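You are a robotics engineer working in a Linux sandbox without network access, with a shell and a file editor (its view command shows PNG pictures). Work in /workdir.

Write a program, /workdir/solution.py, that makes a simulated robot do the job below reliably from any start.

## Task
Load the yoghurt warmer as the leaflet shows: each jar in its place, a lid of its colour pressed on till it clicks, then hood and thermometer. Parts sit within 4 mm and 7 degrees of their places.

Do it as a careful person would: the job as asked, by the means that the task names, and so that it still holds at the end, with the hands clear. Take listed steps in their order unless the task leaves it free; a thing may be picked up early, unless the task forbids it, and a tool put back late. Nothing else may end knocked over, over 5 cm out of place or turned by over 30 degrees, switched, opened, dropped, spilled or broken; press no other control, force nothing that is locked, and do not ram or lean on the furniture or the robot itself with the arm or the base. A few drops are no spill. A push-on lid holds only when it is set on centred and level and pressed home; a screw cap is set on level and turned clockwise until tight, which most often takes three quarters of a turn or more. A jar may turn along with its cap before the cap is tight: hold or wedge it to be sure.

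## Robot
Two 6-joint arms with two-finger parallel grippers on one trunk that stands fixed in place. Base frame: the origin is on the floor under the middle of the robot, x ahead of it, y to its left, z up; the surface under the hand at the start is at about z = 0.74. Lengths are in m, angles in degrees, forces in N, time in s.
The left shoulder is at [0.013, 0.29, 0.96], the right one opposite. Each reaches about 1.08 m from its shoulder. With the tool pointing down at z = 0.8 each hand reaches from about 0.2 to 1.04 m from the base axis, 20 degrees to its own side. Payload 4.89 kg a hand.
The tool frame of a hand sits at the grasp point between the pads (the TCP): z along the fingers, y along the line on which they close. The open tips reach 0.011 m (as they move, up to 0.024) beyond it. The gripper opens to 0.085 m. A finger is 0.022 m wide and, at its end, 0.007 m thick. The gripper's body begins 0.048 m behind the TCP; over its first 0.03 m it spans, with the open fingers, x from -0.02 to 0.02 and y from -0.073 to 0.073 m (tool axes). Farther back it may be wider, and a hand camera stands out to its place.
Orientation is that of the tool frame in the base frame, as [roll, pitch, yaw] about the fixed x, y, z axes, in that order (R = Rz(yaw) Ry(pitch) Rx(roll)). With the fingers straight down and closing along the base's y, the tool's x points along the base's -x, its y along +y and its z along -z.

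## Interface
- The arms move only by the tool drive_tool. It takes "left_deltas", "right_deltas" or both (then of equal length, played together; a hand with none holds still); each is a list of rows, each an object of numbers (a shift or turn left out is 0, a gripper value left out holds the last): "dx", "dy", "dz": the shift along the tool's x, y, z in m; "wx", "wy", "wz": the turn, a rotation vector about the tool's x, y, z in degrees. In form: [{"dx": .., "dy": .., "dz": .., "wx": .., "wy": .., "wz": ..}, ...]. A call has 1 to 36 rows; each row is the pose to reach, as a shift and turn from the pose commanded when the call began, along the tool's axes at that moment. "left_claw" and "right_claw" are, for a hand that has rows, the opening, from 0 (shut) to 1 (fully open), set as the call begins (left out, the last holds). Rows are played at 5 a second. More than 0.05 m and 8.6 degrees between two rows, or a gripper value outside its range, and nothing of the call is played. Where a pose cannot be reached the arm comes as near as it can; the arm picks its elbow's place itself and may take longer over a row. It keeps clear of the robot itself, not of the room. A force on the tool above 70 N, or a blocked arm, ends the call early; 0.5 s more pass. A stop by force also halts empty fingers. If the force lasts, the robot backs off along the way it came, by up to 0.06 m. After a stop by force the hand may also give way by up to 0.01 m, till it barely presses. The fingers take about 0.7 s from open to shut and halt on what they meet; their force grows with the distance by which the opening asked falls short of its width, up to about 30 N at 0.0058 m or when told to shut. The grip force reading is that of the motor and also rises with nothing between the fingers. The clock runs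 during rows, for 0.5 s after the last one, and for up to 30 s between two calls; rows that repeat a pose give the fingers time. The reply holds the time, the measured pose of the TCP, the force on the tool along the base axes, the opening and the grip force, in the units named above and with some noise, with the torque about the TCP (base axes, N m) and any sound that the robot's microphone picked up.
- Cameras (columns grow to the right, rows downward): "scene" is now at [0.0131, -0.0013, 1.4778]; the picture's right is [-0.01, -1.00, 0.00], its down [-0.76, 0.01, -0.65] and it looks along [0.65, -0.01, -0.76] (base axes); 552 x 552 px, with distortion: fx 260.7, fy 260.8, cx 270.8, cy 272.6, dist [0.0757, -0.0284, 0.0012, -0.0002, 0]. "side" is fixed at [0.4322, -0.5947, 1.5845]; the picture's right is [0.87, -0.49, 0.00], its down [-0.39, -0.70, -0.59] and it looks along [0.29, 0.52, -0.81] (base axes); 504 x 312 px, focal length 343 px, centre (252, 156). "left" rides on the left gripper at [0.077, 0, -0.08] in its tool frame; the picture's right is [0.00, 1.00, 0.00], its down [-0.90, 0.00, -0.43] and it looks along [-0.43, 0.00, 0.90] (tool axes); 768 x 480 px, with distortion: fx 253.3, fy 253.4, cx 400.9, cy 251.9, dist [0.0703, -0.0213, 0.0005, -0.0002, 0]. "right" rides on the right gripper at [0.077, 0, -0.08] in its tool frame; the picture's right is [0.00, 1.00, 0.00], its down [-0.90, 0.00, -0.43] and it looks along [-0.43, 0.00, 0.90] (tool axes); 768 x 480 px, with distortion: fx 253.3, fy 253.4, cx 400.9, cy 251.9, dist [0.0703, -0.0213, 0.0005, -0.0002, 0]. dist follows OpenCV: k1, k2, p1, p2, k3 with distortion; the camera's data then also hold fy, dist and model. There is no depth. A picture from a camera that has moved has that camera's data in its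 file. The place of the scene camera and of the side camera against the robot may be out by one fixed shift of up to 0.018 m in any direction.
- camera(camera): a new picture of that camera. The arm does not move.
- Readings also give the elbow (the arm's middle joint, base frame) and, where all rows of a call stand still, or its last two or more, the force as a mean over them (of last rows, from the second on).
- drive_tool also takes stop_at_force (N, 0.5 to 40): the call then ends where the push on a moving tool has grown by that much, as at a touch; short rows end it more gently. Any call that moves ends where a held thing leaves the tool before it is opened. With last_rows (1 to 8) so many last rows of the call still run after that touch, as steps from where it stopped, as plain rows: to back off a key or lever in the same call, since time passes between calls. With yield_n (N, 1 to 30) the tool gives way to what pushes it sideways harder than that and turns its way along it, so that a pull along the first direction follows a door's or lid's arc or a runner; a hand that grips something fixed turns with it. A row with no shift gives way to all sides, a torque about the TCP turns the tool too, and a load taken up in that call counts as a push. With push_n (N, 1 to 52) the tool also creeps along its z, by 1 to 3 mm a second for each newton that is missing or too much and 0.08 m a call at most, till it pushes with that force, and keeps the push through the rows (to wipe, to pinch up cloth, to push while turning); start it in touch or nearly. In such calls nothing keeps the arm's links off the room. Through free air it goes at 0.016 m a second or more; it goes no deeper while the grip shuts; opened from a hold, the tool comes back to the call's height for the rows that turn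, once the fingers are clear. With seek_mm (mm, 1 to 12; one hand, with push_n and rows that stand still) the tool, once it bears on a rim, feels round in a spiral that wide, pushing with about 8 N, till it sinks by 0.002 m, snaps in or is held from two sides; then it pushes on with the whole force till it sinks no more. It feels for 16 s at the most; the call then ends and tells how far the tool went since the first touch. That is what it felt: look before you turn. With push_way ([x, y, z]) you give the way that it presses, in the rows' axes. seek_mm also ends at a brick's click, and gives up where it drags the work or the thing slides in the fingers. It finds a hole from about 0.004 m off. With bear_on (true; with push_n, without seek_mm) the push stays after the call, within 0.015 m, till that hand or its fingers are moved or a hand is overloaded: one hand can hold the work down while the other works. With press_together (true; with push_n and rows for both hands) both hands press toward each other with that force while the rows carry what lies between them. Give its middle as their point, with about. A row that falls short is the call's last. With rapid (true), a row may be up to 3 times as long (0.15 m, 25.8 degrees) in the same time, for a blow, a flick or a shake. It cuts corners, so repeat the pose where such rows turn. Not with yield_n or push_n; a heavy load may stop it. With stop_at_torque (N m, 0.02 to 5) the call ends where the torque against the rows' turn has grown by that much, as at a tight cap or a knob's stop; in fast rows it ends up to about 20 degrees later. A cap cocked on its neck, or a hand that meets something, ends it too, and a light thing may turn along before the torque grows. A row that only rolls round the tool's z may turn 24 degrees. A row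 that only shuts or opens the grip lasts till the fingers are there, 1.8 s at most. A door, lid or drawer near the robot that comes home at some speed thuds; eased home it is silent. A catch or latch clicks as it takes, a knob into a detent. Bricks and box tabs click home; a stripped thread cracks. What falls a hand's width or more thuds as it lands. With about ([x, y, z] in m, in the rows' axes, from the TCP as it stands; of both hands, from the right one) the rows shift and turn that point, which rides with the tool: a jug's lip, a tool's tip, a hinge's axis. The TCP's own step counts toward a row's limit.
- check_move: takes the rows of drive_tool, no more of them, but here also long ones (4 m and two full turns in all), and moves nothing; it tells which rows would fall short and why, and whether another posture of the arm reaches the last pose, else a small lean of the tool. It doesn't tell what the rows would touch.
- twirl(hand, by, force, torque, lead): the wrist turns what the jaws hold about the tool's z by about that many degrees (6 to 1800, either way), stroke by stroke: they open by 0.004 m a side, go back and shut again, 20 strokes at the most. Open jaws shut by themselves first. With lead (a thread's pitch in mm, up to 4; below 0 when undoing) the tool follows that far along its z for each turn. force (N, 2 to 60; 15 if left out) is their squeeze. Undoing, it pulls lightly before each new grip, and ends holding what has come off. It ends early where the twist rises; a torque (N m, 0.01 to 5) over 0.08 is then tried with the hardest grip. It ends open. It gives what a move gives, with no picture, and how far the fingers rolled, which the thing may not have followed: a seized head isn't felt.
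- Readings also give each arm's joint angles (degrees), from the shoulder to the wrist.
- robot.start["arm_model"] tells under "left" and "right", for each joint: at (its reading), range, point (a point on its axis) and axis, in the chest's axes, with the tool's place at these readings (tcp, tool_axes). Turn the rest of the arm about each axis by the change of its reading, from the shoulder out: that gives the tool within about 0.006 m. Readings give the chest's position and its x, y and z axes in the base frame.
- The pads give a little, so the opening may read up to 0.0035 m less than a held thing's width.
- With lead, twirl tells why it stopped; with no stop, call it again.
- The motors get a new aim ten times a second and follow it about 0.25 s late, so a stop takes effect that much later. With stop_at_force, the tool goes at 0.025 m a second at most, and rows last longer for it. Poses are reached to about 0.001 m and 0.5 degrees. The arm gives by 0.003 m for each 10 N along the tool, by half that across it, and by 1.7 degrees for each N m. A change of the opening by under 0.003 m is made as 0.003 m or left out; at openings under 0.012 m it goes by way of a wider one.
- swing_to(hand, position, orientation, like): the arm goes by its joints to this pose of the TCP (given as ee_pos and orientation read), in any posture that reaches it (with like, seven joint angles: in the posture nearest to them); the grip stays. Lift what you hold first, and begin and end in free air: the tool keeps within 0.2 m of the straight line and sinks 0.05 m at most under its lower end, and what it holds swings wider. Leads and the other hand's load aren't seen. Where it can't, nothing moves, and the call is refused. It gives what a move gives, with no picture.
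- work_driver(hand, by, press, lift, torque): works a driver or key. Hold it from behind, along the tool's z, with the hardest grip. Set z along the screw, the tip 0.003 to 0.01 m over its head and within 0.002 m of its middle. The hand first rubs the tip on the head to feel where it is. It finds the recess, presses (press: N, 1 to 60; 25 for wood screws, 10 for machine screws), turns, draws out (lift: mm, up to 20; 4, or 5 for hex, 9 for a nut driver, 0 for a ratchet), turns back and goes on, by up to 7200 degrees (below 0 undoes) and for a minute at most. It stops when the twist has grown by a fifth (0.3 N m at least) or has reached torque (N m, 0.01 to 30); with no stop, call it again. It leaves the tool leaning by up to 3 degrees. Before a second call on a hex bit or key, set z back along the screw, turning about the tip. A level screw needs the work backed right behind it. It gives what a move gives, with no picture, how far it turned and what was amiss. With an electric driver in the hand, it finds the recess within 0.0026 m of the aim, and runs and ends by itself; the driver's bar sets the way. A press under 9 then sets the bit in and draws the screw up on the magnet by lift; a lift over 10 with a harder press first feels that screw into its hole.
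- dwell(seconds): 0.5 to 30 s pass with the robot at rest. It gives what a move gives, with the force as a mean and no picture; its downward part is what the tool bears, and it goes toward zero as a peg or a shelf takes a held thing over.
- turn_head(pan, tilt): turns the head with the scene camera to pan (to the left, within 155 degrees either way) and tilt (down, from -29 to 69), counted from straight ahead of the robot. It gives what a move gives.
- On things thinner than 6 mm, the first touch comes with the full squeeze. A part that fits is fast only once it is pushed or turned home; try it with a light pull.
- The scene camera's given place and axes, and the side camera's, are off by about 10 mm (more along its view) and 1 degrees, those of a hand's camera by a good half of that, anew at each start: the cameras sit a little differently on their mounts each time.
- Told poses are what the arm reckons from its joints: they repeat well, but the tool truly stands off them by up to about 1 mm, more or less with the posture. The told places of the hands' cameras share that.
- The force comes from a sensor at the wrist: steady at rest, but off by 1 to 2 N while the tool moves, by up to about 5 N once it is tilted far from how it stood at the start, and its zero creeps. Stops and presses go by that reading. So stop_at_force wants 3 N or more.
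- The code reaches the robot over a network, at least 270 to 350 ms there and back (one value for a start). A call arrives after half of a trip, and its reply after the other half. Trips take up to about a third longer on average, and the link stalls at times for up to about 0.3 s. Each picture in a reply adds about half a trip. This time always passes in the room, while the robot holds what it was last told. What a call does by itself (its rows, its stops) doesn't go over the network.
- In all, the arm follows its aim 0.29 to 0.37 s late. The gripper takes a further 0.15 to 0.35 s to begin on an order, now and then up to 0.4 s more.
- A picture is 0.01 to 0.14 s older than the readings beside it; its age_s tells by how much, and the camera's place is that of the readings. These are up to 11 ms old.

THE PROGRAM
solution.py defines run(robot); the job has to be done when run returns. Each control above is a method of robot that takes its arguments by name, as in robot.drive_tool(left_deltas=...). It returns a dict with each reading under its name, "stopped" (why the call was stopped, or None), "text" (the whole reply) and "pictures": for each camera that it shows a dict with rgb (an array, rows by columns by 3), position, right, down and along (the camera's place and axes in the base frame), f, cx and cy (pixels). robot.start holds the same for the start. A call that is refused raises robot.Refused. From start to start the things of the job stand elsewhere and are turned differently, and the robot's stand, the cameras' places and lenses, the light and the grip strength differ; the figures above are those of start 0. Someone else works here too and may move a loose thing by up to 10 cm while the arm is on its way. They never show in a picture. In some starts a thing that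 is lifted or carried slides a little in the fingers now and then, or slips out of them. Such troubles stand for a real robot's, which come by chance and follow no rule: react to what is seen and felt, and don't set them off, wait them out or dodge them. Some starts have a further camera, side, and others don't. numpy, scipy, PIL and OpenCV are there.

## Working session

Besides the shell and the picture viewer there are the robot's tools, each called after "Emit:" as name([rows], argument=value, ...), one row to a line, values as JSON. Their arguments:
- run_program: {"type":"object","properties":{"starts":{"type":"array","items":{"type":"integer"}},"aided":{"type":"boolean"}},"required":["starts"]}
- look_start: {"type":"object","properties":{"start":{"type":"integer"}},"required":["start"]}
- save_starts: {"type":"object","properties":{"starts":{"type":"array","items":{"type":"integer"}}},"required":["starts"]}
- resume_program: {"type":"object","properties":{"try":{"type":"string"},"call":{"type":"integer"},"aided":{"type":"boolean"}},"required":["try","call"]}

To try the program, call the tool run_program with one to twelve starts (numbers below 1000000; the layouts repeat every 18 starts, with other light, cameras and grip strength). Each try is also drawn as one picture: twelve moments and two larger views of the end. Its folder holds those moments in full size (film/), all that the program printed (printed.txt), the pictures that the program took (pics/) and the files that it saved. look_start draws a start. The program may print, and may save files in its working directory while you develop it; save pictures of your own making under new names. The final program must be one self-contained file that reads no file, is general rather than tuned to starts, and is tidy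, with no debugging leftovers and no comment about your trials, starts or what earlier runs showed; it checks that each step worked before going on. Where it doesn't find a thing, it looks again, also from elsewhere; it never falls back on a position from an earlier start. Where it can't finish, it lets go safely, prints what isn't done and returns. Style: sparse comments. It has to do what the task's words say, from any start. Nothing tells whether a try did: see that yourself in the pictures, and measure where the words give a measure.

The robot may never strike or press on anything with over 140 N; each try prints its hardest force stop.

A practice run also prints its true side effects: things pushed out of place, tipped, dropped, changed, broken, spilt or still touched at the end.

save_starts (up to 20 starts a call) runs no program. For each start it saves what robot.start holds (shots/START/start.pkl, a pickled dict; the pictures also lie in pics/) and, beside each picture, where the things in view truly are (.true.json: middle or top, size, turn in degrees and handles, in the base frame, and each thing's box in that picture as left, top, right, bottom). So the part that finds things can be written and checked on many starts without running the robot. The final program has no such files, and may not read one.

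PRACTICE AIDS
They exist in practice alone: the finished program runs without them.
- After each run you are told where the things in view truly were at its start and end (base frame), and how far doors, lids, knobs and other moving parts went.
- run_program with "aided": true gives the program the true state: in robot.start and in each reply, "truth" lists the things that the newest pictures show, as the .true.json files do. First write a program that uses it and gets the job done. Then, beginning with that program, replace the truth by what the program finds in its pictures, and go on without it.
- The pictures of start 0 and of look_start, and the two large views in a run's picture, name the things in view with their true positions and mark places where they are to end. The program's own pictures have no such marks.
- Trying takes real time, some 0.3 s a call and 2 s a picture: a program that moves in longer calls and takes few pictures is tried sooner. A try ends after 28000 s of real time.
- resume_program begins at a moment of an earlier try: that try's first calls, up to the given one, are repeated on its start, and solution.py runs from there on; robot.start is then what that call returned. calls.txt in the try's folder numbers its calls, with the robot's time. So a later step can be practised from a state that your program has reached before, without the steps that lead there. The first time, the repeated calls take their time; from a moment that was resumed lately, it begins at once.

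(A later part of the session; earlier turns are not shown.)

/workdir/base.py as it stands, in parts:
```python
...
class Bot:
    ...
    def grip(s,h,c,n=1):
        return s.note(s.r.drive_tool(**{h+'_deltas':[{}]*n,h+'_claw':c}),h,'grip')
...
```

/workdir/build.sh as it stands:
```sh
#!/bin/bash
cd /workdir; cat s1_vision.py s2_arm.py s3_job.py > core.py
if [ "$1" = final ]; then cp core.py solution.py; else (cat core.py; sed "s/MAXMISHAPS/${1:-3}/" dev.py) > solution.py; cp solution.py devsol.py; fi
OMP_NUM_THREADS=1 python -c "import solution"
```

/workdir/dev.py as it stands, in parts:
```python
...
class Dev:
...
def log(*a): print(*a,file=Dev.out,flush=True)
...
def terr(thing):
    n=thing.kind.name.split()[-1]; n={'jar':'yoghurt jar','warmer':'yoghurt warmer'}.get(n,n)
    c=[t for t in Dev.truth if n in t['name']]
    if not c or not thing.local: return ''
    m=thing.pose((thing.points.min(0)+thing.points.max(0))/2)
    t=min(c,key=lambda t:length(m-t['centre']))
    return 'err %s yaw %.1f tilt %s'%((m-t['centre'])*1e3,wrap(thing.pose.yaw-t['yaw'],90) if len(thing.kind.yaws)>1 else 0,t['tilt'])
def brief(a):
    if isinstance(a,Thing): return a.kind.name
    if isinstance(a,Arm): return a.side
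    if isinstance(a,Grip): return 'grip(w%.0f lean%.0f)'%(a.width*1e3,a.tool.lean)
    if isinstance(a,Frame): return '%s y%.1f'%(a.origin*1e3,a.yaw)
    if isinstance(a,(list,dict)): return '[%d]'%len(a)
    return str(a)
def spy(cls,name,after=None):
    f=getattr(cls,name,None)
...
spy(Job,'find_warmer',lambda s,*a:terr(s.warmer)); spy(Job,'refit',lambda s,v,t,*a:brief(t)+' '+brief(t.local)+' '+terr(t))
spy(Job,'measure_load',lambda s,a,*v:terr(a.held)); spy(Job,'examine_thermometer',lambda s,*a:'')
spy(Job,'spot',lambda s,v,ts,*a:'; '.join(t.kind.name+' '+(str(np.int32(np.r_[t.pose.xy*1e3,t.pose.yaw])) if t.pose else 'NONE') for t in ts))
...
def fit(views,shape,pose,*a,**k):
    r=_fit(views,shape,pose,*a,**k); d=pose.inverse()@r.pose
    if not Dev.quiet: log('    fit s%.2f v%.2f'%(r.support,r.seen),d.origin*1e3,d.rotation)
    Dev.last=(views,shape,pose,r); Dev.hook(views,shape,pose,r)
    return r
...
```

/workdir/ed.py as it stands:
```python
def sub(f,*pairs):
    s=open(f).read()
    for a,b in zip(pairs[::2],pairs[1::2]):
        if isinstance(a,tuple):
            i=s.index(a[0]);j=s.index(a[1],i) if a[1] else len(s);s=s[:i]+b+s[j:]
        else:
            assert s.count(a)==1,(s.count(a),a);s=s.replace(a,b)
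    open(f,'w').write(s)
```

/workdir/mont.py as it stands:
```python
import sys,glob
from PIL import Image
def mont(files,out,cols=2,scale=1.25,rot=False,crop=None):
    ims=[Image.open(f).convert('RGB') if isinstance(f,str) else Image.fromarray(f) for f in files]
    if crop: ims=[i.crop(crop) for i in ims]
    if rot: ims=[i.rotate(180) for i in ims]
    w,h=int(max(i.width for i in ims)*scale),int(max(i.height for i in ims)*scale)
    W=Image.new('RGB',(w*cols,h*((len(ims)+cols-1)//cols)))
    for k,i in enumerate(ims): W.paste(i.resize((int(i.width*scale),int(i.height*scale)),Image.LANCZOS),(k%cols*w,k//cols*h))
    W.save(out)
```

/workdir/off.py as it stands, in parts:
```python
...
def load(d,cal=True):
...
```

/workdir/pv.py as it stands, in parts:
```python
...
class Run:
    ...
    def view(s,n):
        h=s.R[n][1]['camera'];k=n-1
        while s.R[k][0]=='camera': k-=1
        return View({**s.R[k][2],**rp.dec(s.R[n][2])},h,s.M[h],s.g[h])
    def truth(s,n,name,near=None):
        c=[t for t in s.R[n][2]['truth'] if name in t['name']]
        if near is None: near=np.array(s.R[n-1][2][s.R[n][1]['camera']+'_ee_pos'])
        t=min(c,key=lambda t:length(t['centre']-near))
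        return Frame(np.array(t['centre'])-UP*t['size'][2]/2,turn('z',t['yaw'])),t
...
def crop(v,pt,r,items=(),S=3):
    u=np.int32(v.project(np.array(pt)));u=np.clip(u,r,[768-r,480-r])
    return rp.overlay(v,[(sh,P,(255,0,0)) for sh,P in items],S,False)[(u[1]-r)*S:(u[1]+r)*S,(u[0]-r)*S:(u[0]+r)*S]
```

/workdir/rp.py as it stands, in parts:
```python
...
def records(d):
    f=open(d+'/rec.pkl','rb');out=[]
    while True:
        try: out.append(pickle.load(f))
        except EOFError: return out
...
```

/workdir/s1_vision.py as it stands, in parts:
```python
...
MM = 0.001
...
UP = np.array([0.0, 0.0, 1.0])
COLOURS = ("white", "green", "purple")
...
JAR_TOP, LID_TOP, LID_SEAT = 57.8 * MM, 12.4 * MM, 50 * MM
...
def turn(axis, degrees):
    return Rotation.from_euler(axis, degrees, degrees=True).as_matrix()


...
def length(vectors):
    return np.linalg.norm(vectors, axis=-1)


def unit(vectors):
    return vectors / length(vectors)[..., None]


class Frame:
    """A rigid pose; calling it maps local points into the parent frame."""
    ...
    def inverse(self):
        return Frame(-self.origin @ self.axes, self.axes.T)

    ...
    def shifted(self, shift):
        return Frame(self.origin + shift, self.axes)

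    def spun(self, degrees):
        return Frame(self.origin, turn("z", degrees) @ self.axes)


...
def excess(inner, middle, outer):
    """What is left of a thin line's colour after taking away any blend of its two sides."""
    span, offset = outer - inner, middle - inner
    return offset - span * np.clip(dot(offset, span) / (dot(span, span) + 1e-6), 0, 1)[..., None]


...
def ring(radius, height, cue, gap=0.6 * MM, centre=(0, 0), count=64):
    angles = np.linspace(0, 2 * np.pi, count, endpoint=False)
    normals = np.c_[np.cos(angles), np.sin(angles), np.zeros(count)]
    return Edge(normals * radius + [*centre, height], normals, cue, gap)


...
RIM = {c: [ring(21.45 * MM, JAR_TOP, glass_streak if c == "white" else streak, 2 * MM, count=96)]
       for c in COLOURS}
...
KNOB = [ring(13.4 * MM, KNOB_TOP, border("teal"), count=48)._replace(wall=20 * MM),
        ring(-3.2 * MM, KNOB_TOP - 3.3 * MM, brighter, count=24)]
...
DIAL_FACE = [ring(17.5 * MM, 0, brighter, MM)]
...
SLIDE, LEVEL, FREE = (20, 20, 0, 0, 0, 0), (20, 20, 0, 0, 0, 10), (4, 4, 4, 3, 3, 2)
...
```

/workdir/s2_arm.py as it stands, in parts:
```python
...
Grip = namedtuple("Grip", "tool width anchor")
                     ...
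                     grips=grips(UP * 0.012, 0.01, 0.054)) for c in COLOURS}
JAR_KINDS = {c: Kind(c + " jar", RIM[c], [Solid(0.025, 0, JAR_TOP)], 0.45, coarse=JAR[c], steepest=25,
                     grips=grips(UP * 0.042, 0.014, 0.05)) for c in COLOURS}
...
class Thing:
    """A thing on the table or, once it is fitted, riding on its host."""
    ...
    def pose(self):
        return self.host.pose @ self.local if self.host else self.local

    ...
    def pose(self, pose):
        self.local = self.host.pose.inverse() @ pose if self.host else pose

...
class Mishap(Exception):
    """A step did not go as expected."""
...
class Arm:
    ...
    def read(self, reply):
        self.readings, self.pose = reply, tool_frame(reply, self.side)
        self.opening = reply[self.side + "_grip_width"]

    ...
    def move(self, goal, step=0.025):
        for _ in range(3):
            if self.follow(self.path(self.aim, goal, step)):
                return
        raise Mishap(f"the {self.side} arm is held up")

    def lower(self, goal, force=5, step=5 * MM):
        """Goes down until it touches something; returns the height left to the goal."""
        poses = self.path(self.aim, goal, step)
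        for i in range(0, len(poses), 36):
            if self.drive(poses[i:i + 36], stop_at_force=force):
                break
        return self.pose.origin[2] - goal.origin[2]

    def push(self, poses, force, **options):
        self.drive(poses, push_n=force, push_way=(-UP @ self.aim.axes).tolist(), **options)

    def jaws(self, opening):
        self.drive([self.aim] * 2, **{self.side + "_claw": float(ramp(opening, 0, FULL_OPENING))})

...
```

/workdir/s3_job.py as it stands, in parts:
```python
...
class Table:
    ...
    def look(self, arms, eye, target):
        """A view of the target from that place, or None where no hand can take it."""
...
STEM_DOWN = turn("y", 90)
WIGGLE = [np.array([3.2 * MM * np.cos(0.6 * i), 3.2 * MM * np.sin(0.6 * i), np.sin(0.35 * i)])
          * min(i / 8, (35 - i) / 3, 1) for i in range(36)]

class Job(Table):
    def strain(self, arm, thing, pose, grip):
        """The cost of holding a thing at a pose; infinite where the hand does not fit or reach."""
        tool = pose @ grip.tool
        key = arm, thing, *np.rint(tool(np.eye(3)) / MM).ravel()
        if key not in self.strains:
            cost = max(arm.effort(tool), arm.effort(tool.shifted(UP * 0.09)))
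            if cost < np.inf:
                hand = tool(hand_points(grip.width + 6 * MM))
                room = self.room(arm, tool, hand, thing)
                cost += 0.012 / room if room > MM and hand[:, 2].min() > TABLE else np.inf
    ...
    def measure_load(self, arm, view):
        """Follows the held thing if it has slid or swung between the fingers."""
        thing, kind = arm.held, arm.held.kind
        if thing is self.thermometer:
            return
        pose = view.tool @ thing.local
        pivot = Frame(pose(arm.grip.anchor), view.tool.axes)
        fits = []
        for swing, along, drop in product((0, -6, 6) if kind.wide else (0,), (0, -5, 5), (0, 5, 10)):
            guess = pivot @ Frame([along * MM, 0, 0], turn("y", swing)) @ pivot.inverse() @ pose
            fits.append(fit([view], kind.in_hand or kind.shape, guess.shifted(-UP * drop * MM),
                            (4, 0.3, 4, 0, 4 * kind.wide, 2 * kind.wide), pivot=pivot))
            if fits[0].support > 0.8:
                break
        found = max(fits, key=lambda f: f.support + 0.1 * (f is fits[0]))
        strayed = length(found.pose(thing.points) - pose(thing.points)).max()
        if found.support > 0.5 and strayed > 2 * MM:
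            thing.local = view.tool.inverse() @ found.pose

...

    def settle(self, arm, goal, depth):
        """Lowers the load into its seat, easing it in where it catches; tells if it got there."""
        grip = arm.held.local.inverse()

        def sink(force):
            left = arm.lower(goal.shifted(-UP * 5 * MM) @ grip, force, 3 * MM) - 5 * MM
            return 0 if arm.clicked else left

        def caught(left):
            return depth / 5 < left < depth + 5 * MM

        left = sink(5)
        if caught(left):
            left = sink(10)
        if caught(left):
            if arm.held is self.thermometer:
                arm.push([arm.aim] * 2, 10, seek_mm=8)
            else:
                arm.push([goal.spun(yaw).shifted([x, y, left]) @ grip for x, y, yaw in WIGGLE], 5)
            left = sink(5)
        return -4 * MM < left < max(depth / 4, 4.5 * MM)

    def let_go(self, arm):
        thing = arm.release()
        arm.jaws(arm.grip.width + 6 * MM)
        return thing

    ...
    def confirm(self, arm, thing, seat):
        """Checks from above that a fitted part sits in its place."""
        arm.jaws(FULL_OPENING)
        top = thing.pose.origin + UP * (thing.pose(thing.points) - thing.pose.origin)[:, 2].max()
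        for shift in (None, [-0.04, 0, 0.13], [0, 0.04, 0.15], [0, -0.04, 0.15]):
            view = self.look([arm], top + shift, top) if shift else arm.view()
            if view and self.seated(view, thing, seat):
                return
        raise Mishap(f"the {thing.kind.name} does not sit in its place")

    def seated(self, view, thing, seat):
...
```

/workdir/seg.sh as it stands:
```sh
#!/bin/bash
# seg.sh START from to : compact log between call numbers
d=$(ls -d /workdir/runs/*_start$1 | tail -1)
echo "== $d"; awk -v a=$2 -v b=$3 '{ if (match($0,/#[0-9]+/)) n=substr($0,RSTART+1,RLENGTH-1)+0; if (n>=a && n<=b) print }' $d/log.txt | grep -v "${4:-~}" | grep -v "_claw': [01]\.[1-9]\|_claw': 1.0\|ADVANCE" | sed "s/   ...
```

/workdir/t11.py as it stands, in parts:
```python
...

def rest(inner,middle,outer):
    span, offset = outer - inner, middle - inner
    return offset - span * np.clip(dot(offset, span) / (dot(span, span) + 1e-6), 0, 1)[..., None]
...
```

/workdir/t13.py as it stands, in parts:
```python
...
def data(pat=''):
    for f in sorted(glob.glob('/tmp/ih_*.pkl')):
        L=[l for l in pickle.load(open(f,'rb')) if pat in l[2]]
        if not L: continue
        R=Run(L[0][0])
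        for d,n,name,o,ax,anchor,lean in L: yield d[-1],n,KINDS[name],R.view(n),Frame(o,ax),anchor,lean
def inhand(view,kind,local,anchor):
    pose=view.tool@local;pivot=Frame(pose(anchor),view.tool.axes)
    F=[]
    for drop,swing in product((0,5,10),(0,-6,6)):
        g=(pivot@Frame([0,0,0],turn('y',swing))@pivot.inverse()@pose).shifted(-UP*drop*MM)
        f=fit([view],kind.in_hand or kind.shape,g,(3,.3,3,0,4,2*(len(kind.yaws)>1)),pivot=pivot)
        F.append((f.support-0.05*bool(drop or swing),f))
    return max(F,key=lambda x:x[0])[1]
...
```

```bash
cd /workdir && python - <<'E'
from ed import sub
sub('dev.py',"    if isinstance(a,Arm)","    if isinstance(a,Task): return a.kind.name+' on '+a.host.kind.name\n    if isinstance(a,Arm)","    return str(a)\n","    return str(a)[:60]\n")
E
grep -B1 measure_load runs/011_start2/log.txt | grep -v '^--' | paste - - | sed 's/  */ /g' | cut -c1-130 | head -17
cat > t14.py <<'E'
from pv import *
import pickle
S=pickle.load(open('/tmp/state_009_start2_282.pkl','rb'))
ims=[]
for d,n in (('011_start2',115),('009_start2',321),('011_start2',109)):
    R=Run.__new__(Run);R.R=rp.records('runs/'+d);R.M={'left':np.array(S['arms'][1][0])};R.g={'left':np.float32(S['arms'][1][1])}
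    v=R.view(n);P,t=R.truth(n,'thermo');F=Frame(P.origin+UP*.072)
    ims.append(crop(v,F.origin-UP*.03,150,[(DIAL_FACE,F),(KNOB,R.truth(n,'hood')[0])],2))
mont(ims,'v/a.png',cols=3,scale=.85,rot=True)
E
OMP_NUM_THREADS=1 python t14.py
```

```text
 fit s0.17 v0.81 [ 0. 3.2 -3.8] [ 5.5 -0. -0.2]	 measure_load None err [0.3 0.1 0.1] yaw 0.4 tilt 1
 fit s0.16 v0.79 [-0. -1.5 -0.3] [0.5 0. 0.1]	 measure_load None err [-1.2 -0.3 0.9] yaw -1.0 tilt 1
 fit s0.19 v0.81 [ 0. 3.5 -4.7] [ 7.4 0. -0.2]	 measure_load None err [-1.6 -0.9 0.4] yaw -0.3 tilt 0
 fit s0.14 v0.81 [ 0. 1.1 -1.3] [ 4.4 0. -0.1]	 measure_load None err [-0.5 -0.6 0.4] yaw -0.3 tilt 1
 fit s0.17 v0.79 [0.1 0.2 0.8] [ 1.7 -0. -0.6]	 measure_load None err [-1. -1. 0.3] yaw -0.5 tilt 1
 fit s0.15 v0.80 [ 0.1 -1.2 -1.6] [ 2.1 0. -0.1]	 measure_load None err [-0.5 -0.6 0.5] yaw -0.8 tilt 1
 fit s0.16 v0.79 [ 0.2 -2.6 0. ] [-0.9 -0.1 -1. ]	 measure_load None err [-0.4 0.2 0.3] yaw -1.0 tilt 2
 fit s0.07 v0.81 [-0.3 0.6 0.6] [2.1 0.2 1.5]	 measure_load None err [-0.4 0.5 -0.3] yaw -0.5 tilt 1
 fit s0.17 v0.80 [ 0. -0.3 -0.3] [ 2.2 0. -0.2]	 measure_load None err [-1.4 -0.3 0.2] yaw -0.1 tilt 2
 fit s0.17 v0.80 [ 0.1 -0.4 -1.2] [ 4.2 -0. -0.4]	 measure_load None err [-0.8 -0.7 0.5] yaw -0.7 tilt 3
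 fit s0.15 v0.80 [ 0.1 -0.2 -1.3] [ 4. 0. -0.5]	 measure_load None err [-0.5 -1.1 0.9] yaw -0.0 tilt 0
 fit s0.05 v0.79 [-0. 3. 2.5] [ 1.8 0. -0.5]	 measure_load None err [-0.4 -0.8 0. ] yaw -0.0 tilt 0
 fit s0.14 v0.79 [ 0.1 -0.6 -0.2] [ 2.2 0. -0.4]	 measure_load None err [-1.2 -0.4 0.6] yaw 0.3 tilt 3
 fit s0.05 v0.79 [0. 2.8 2.2] [ 1.5 0. -0.4]	 measure_load None err [-0.3 -0.5 0. ] yaw -0.5 tilt 3
 fit s0.09 v0.79 [-0.1 2. 3.1] [1.2 0. 0.5]	 measure_load None err [-1.5 -0.6 0.9] yaw -0.5 tilt 0
 fit s0.07 v0.78 [-0. 3.3 5.3] [-1.3 0. 0.5]	 measure_load None err [-0.8 -0.4 0.8] yaw -0.0 tilt 0
 #109 pic left	 measure_load None err [-0.8 -0.5 -1.2] yaw 26.7 tilt 1
```

View /workdir/v/a.png

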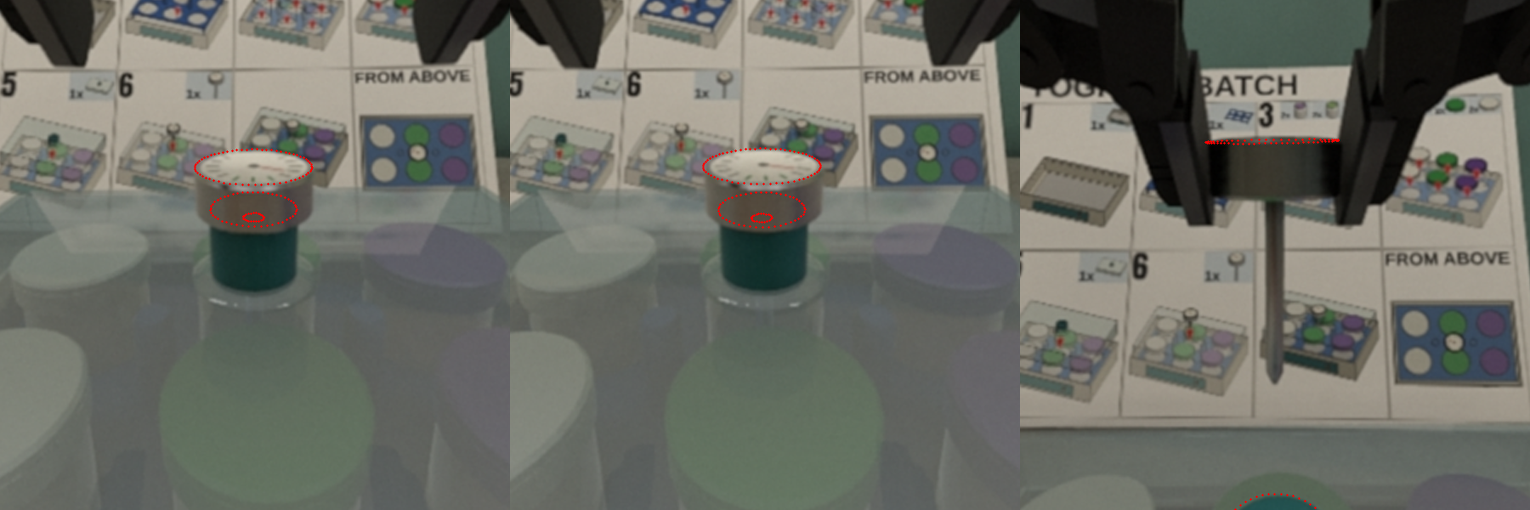

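```bash
cd /workdir && python - <<'E'
from ed import sub
sub('s2_arm.py',('    def push','    def jaws'),'')
sub('s3_job.py',
('WIGGLE = ','\n\nclass Job'),'''NUDGES = [(0, 0, 0), (0, 1, 0), (0, -1, 0), (1, 0, 0), (-1, 0, 0), (0, 0, 1), (0, 0, -1),
          (1, 1, 0), (-1, -1, 0), (1, -1, 0), (-1, 1, 0)]
''',
('    def settle','    def let_go'),'''    def settle(self, arm, goal, depth):
        """Lowers the load into its seat, trying a little aside where it catches on the edge."""
        stride = (6 if arm.held is self.thermometer else 2) * MM
        for x, y, yaw in NUDGES:
            nudged = goal.spun(yaw).shifted(self.warmer.pose.axes @ [x, y, 0] * stride)
            tool = nudged @ arm.held.local.inverse()
            if x or y or yaw:
                arm.move(tool.shifted(UP * (depth + 6 * MM)), 4 * MM)
            for force in (5, 10):
                left = arm.lower(tool.shifted(-UP * 5 * MM), force, 3 * MM) - 5 * MM
                if arm.clicked or -4 * MM < left < min(depth / 3, 5 * MM):
                    return True
                if not 0 < left < depth + 5 * MM:
                    return False
        return False

''',
'strayed > 2 * MM','strayed > 1.5 * MM',
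('        top = thing.pose.origin + UP * (thing','        raise Mishap(f"the {thing.kind.name} does not sit'),'''        top = np.r_[thing.pose.xy, thing.pose(thing.points)[:, 2].max()]
        if arm.aim.lean < 25 and self.seated(arm.view(), thing, seat):
            return
        for shift in ([-0.04, 0, 0.15], [0, 0.04, 0.17], [0, -0.04, 0.17]):
            view = self.look([arm], top + shift, top)
            if view and self.seated(view, thing, seat):
                return
''')
sub('dev.py',"spy(Job,'measure_load',lambda s,a,*v:terr(a.held));","""_ml=Job.measure_load
def measure_load(s,arm,view):
    Dev.quiet=True; old=arm.held.local; F=[]; h=Dev.hook; Dev.hook=lambda *a:F.append(a); _ml(s,arm,view); Dev.quiet=False; Dev.hook=h
    if F:
        b=max(F,key=lambda a:a[3].support); h(*b); d=b[3].pose@(view.tool@old).inverse()
        log('  load s%.2f/%.2f'%(F[0][3].support,b[3].support),(b[3].pose.origin-view.tool(old.origin))*1e3,d.rotation,'MOVED' if arm.held.local is not old else '',terr(arm.held))
    else: log('  load',terr(arm.held))
Job.measure_load=measure_load
pass;""")
s=open('t13.py').read()
s=s[:s.index('def inhand')]+'''
import types
S=collections.defaultdict(list)
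for d,n,k,v,L,a,lean in data(sys.argv[1]):
    P=v.tool@L;f=fit([v],k.in_hand or k.shape,P,(4,.3,4,0,0,0),pivot=Frame(P(a),v.tool.axes))
    if f.support<.5: continue
    row=[np.r_[f.support,(f.pose.origin-P.origin)@turn('z',v.tool.yaw)*1e3]]
    for sh in ([0,0,3],[0,0,8],[4,0,12]):
        t=Thing(k);t.local=v.tool.inverse()@P.shifted(turn('z',v.tool.yaw)@sh*MM);Job.measure_load(types.SimpleNamespace(thermometer=0),types.SimpleNamespace(held=t,grip=Grip(0,0,a)),v)
        row.append([length(t.local.origin-L.origin)*1e3])
    S[k.name].append(np.concatenate(row))
for k,r in S.items(): r=np.array(r);print(k,len(r),'median',np.median(r,0),'min',r.min(0),'max',r.max(0))
'''
open('t13.py','w').write(s)
E
./build.sh 4; export OMP_NUM_THREADS=1; python t13.py jar & python t13.py lid; wait
```

```text
purple lid 11 median [ 1.  -0.2  0.2 -0.4  0.8  0.8  0.8] min [ 0.9 -1.   0.1 -1.5  0.2  0.2  0.2] max [1.  0.5 0.4 0.2 1.8 1.8 1.7]
green lid 16 median [ 1.  -0.1  0.  -1.   1.   1.1  1. ] min [ 0.9 -0.9 -0.2 -2.2  0.3  0.2  0.2] max [1.  0.5 0.3 0.  2.3 2.2 2.2]
white lid 13 median [0.9 0.1 0.1 0.6 0.9 0.9 0.8] min [ 0.5 -0.4 -0.1 -0.2  0.2  0.2  0.2] max [1.  0.5 0.2 1.2 3.  8.  1.9]
purple jar 15 median [ 0.9 -0.3  0.2 -0.6  0.7  0.7  0.7] min [ 0.8 -1.6 -0.3 -1.5  0.2  0.2  0.4] max [ 1.   0.3  0.3  0.5  1.9  1.9 13.6]
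green jar 15 median [ 0.9 -0.3 -0.  -0.6  1.   1.   0.6] min [ 0.6 -6.  -0.2 -2.7  0.2  0.2  0.1] max [ 1.   0.2  0.4  0.1  7.3  8.  12.6]
white jar 14 median [ 1.  -0.2  0.1 -0.7  0.8  0.8  0.7] min [ 0.9 -2.5 -0.1 -1.5  0.2  0.2  0.2] max [ 1.   0.4  0.4  0.4  2.9  2.9 12.6]
```

```bash
cd /workdir && ./seg.sh 1 84 97 | head -30; grep -h measure_load runs/009*/log.txt runs/010*/log.txt | grep -v "tilt [01]$" | sed 's/  */ /g' | head -20
```

```text
== /workdir/runs/010_start1
 #85 t214 l [696.5 -5.2 48.9] F [ 0.6 -0.5 0.4] w74.4  
 #86 t216 l [696.4 -5.2 49.1] F [ 0.5 -0.6 0.4] w49.7 {'_claw': 0.0} 
INSERT left rack [ 0. 37. 0.] y-75.0
 #89 pic left
 fit s0.72 v0.56 [-0.7 0.4 -0.6] [0.4 0.7 0. ]
 measure_load err [0.3 0.2 0.3] yaw 0.0 tilt 0
 fit s0.78 v0.76 [0.4 0.2 0. ] [ 0. 0. -0.1]
 find_warmer True err [ 0.5 -0.3 0.4] yaw -0.1 tilt 0
 fit s0.85 v0.73 [0.3 0.7 0. ] [0. 0. 0.]
 refit True rack [-0.6 0.2 10. ] y-179.9 err [ 0.7 0.3 -0. ] yaw 0.1 tilt 0
 #91 t230 l [625.5 182.1 59. ] F [ 0.1 -0.7 1. ] w49.7  touch
CONFIRM left green jar [ 0. 37. 0.] y-75.0
 #95 pic left
 fit s0.88 v0.75 [ 0. -0.2 0. ] [0. 0. 0.]
 find_warmer True err [ 0.3 -0.3 0.4] yaw -0.0 tilt 0
 fit s1.00 v1.00 [-0.1 0.1 0. ] [0. 0. 0.]
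 refit True green jar [ 0.1 37.2 0. ] y-75.0 err [-0.7 0.2 -0.1] yaw 0.0 tilt 0
PICK left white jar grip(w50 lean0)
 #97 pic left
 fit s0.68 v1.00 [-0.6 -0.8 0. ] [0. 0. 0.]
 measure_load None err [-0.1 -0.1 -0.5] yaw -0.2 tilt 91
 measure_load None err [ 0.2 -0.5 0.4] yaw -0.0 tilt 90
 measure_load None err [0.2 0.4 0.8] yaw 0.9 tilt 90
 measure_load None err [ 0.3 -0. 0.4] yaw -1.0 tilt 90
 measure_load None err [ 0.4 -0. 0. ] yaw -0.0 tilt 90
 measure_load None err [-0.6 -0.2 -0.3] yaw 0.0 tilt 26
 measure_load None err [ 0.3 0.2 -0.2] yaw 0.0 tilt 27
 measure_load None err [-0.2 -0. -0.1] yaw 0.0 tilt 27
 measure_load None err [-0.5 -0.4 -0.1] yaw 0.0 tilt 27
 measure_load None err [ 0.5 0. -2.5] yaw 0.0 tilt 14
 measure_load None err [ 1.5 0. -3. ] yaw 0.0 tilt 19
 measure_load None err [ 0.8 -0.3 -2.6] yaw 0.0 tilt 23
 measure_load None err [ 1. 0.3 -3.9] yaw 0.0 tilt 19
```

```bash
cd /workdir && cat > t15.py <<'E'
exec(open('t13.py').read().split('import types')[0])
import types
ims=[]
def c6(*t):
    r=excess(*t);return np.where(r[...,0]>-0.02,2*length(r),0)+4*np.maximum(r[...,2]-r[...,1],0)
D=list(data('jar'))
for cue in (streak,glass_streak,c6):
  S=collections.defaultdict(list)
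  for d,n,k,v,L,a,lean in D:
    if lean>30: continue
    k.shape=[k.shape[0]._replace(cue=cue)]
    P=v.tool@L;f=fit([v],k.shape,P,(4,.3,4,0,0,0),pivot=Frame(P(a),v.tool.axes))
    row=[f.support*100]
    for sh in ([0,0,0],[0,0,3],[0,0,8],[0,0,12]):
        t=Thing(k);t.local=v.tool.inverse()@P.shifted(turn('z',v.tool.yaw)@sh*MM);Job.measure_load(types.SimpleNamespace(thermometer=0),types.SimpleNamespace(held=t,grip=Grip(0,0,a)),v)
        row.append(length(t.local.origin-L.origin)*1e3)
    S[k.name].append(row)
    if cue is streak and max(row[1:])>2.4: print(d,n,int(lean),np.array(row));ims.append(crop(v,P([0,0,.04]),130,[(k.shape,P)],2))
  for k,r in S.items(): r=np.array(r);print(cue.__name__,k,'median',np.median(r,0),'min',int(r.min(0)[0]),'max',r.max(0)[1:])
mont(ims[:4],'v/a.png',cols=4,scale=.75,rot=True)
E
OMP_NUM_THREADS=1 python t15.py
```

```text
2 136 21 [75.   0.   7.3  7.3  8. ]
0 150 21 [87.1  2.8  2.7  2.7 12. ]
1 153 0 [96.4  2.2  2.2  2.4  2.2]
3 132 22 [57.8  6.1  3.   8.  12. ]
4 133 21 [85.9  6.6  6.5  6.5  3.3]
5 236 21 [75.   0.   0.3  0.3  8. ]
streak purple jar median [91.2  0.   0.7  0.7  0.9] min 75 max [2.2 1.9 1.9 8. ]
streak green jar median [92.9  0.   1.   1.   0.8] min 57 max [ 6.6  7.3  8.  12. ]
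streak white jar median [97.3  0.   0.9  0.9  0.9] min 87 max [ 2.8  2.7  2.7 12. ]
glass_streak purple jar median [98.2  0.   0.9  0.9  0.9] min 75 max [ 2.  2.  2. 12.]
glass_streak green jar median [98.2  0.   0.8  0.8  0.8] min 50 max [ 5.4  3.1  3.1 12. ]
glass_streak white jar median [100.    0.    0.8   0.8   0.8] min 93 max [2.9 2.9 2.9 2.8]
c6 purple jar median [98.2  0.   0.7  0.8  0.8] min 75 max [ 1.6  1.6  1.6 12. ]
c6 green jar median [100.    0.    0.7   0.7   0.7] min 62 max [4.9 4.8 4.8 3.6]
c6 white jar median [100.    0.    0.8   0.8   0.8] min 91 max [2.9 3.  3.  2.8]
```

View /workdir/v/a.png

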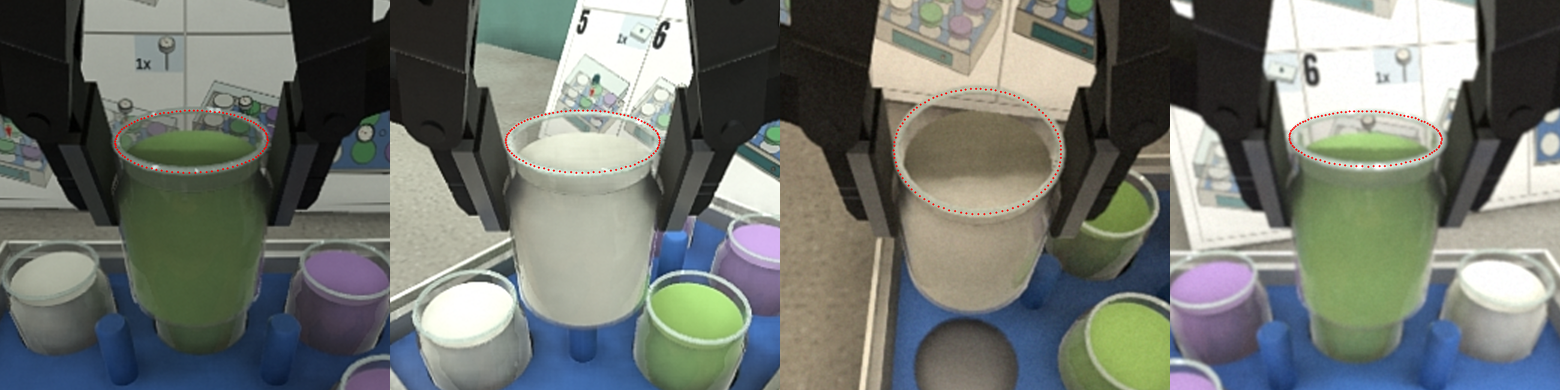

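```bash
cd /workdir && python - <<'E'
from ed import sub
sub('s3_job.py',
('        pivot = Frame(pose(arm.grip.anchor), view.tool.axes)','            if fits[0].support'),'''        closing = view.tool.axes[:, 1]
        level = unit(np.cross(closing, UP))
        pivot = Frame(pose(arm.grip.anchor), np.c_[level, closing, np.cross(level, closing)])
        freedom = (2, 0.3, 4, 0, 4, 2) if kind.wide else (0.1, 0.1, 4, 0, 0, 0)
        fits = []
        for swing, drop in product((0, -4, 4, -8, 8) if kind.wide else (0,), range(0, 16, 3)):
            guess = pivot @ Frame(-UP * drop * MM, turn("y", swing)) @ pivot.inverse() @ pose
            fits.append(fit([view], kind.in_hand or kind.shape, guess, freedom, pivot=pivot))
''')
sub('s1_vision.py',('RIM = ','JAR = '),'RIM = [ring(21.45 * MM, JAR_TOP, glass_streak, 2 * MM, count=96)]\n')
sub('s2_arm.py','RIM[c]','RIM')
s=open('t11.py').read()
s=s[:s.index('def rest')]+'''
for w in (streak,glass_streak):
  for c in COLOURS:
    sh=[RIM[0]._replace(cue=w)]
    F=[(fit([v],sh,P.shifted([.002,-.001,0]),SLIDE),fit([v],sh,P.shifted([.012,.012,0]),SLIDE),fit([v],sh,P.shifted([-.05,.03,0]),SLIDE),P) for k,v,P in D if k==c]
    s=np.sort([f[0].support for f in F]);e=np.array([length(f[0].pose.xy-f[3].xy) for f in F])*1e3
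    print(w.__name__,c,len(F),'sup',np.int32(s[:9]*100),'med %.2f err med %.2f'%(np.median(s),np.median(e)),np.sort(e)[-5:],'false %.2f %.2f'%(max(f[1].support for f in F),max(f[2].support for f in F)))
'''
open('t11.py','w').write(s)
E
./build.sh 4; sed -i 's/for cue in (streak,glass_streak,c6)/for cue in (glass_streak,)/; s/^mont.*//' t15.py; export OMP_NUM_THREADS=1; (python t15.py; python t13.py lid) & python t11.py; wait
```

```text
glass_streak purple jar median [98.2  0.   0.4  0.5  0.4] min 75 max [0.  1.  8.  1.1]
glass_streak green jar median [98.2  0.   0.4  0.4  0.4] min 50 max [ 0.  3.  8. 12.]
glass_streak white jar median [100.    0.    0.5   0.5   0.5] min 93 max [0.  1.1 1.1 1.1]
purple lid 11 median [ 1.  -0.2  0.2 -0.4  0.5  0.4 12.6] min [ 0.9 -1.   0.1 -1.5  0.   0.   5.3] max [ 1.   0.5  0.4  0.2  0.8  0.8 12.6]
green lid 16 median [ 1.  -0.1  0.  -1.   0.8  0.8 12.6] min [ 0.9 -0.9 -0.2 -2.2  0.1  0.1 12.6] max [ 1.   0.5  0.3  0.   1.6  1.5 12.6]
white lid 13 median [ 0.9  0.1  0.1  0.6  0.4  0.5 12.6] min [ 0.5 -0.4 -0.1 -0.2  0.1  0.   5.4] max [ 1.   0.5  0.2  1.2  3.   8.  12.6]Traceback (most recent call last):
  File "/workdir/t11.py", line 7, in <module>
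    R=Run(st)
  File "/workdir/pv.py", line 11, in __init__
    c=[np.array(x.split(),float)*MM for x in re.findall(r'cal \[(.*?)\]',s.log)];s.M={'right':c[-2],'left':c[-1]}
                                                                                              ~^^^^
IndexError: list index out of range
```

```bash
cd /workdir && mkdir -p old && mv runs/011_start2 old/ && OMP_NUM_THREADS=1 python t11.py; mv old/011_start2 runs/
```

```text
streak white 28 sup [ 0  7 14 41 46 51 56 60 62] med 0.69 err med 0.83 [1.4 1.8 2.2 2.3 4.7] false 0.25 0.30
streak green 26 sup [  9  11  63  96  97 100 100 100 100] med 1.00 err med 0.87 [1.3 1.4 1.5 2.7 3. ] false 0.31 0.28
streak purple 24 sup [  5  10  11  42  82 100 100 100 100] med 1.00 err med 0.95 [ 1.5  2.   2.5  9.6 10.8] false 0.33 0.28
glass_streak white 28 sup [ 0  4 17 53 60 61 64 65 77] med 0.91 err med 0.74 [1.4 1.5 1.8 2.2 3.5] false 0.26 0.29
glass_streak green 26 sup [ 12  13  63 100 100 100 100 100 100] med 1.00 err med 0.91 [1.3 1.5 1.5 2.4 2.4] false 0.35 0.29
glass_streak purple 24 sup [10 11 15 41 59 63 66 68 83] med 0.93 err med 0.89 [1.6 1.7 3.  6.7 7.3] false 0.25 0.25
```

```bash
cd /workdir && python - <<'E'
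from ed import sub
sub('s1_vision.py',('RIM = ','JAR = '),'''RIM = {c: [ring(21.45 * MM, JAR_TOP, streak if c == "purple" else glass_streak, 2 * MM, count=96)]
       for c in COLOURS}
''')
sub('s2_arm.py','" jar", RIM,','" jar", RIM[c],')
E
./build.sh 5
```

```text
(no output)
```

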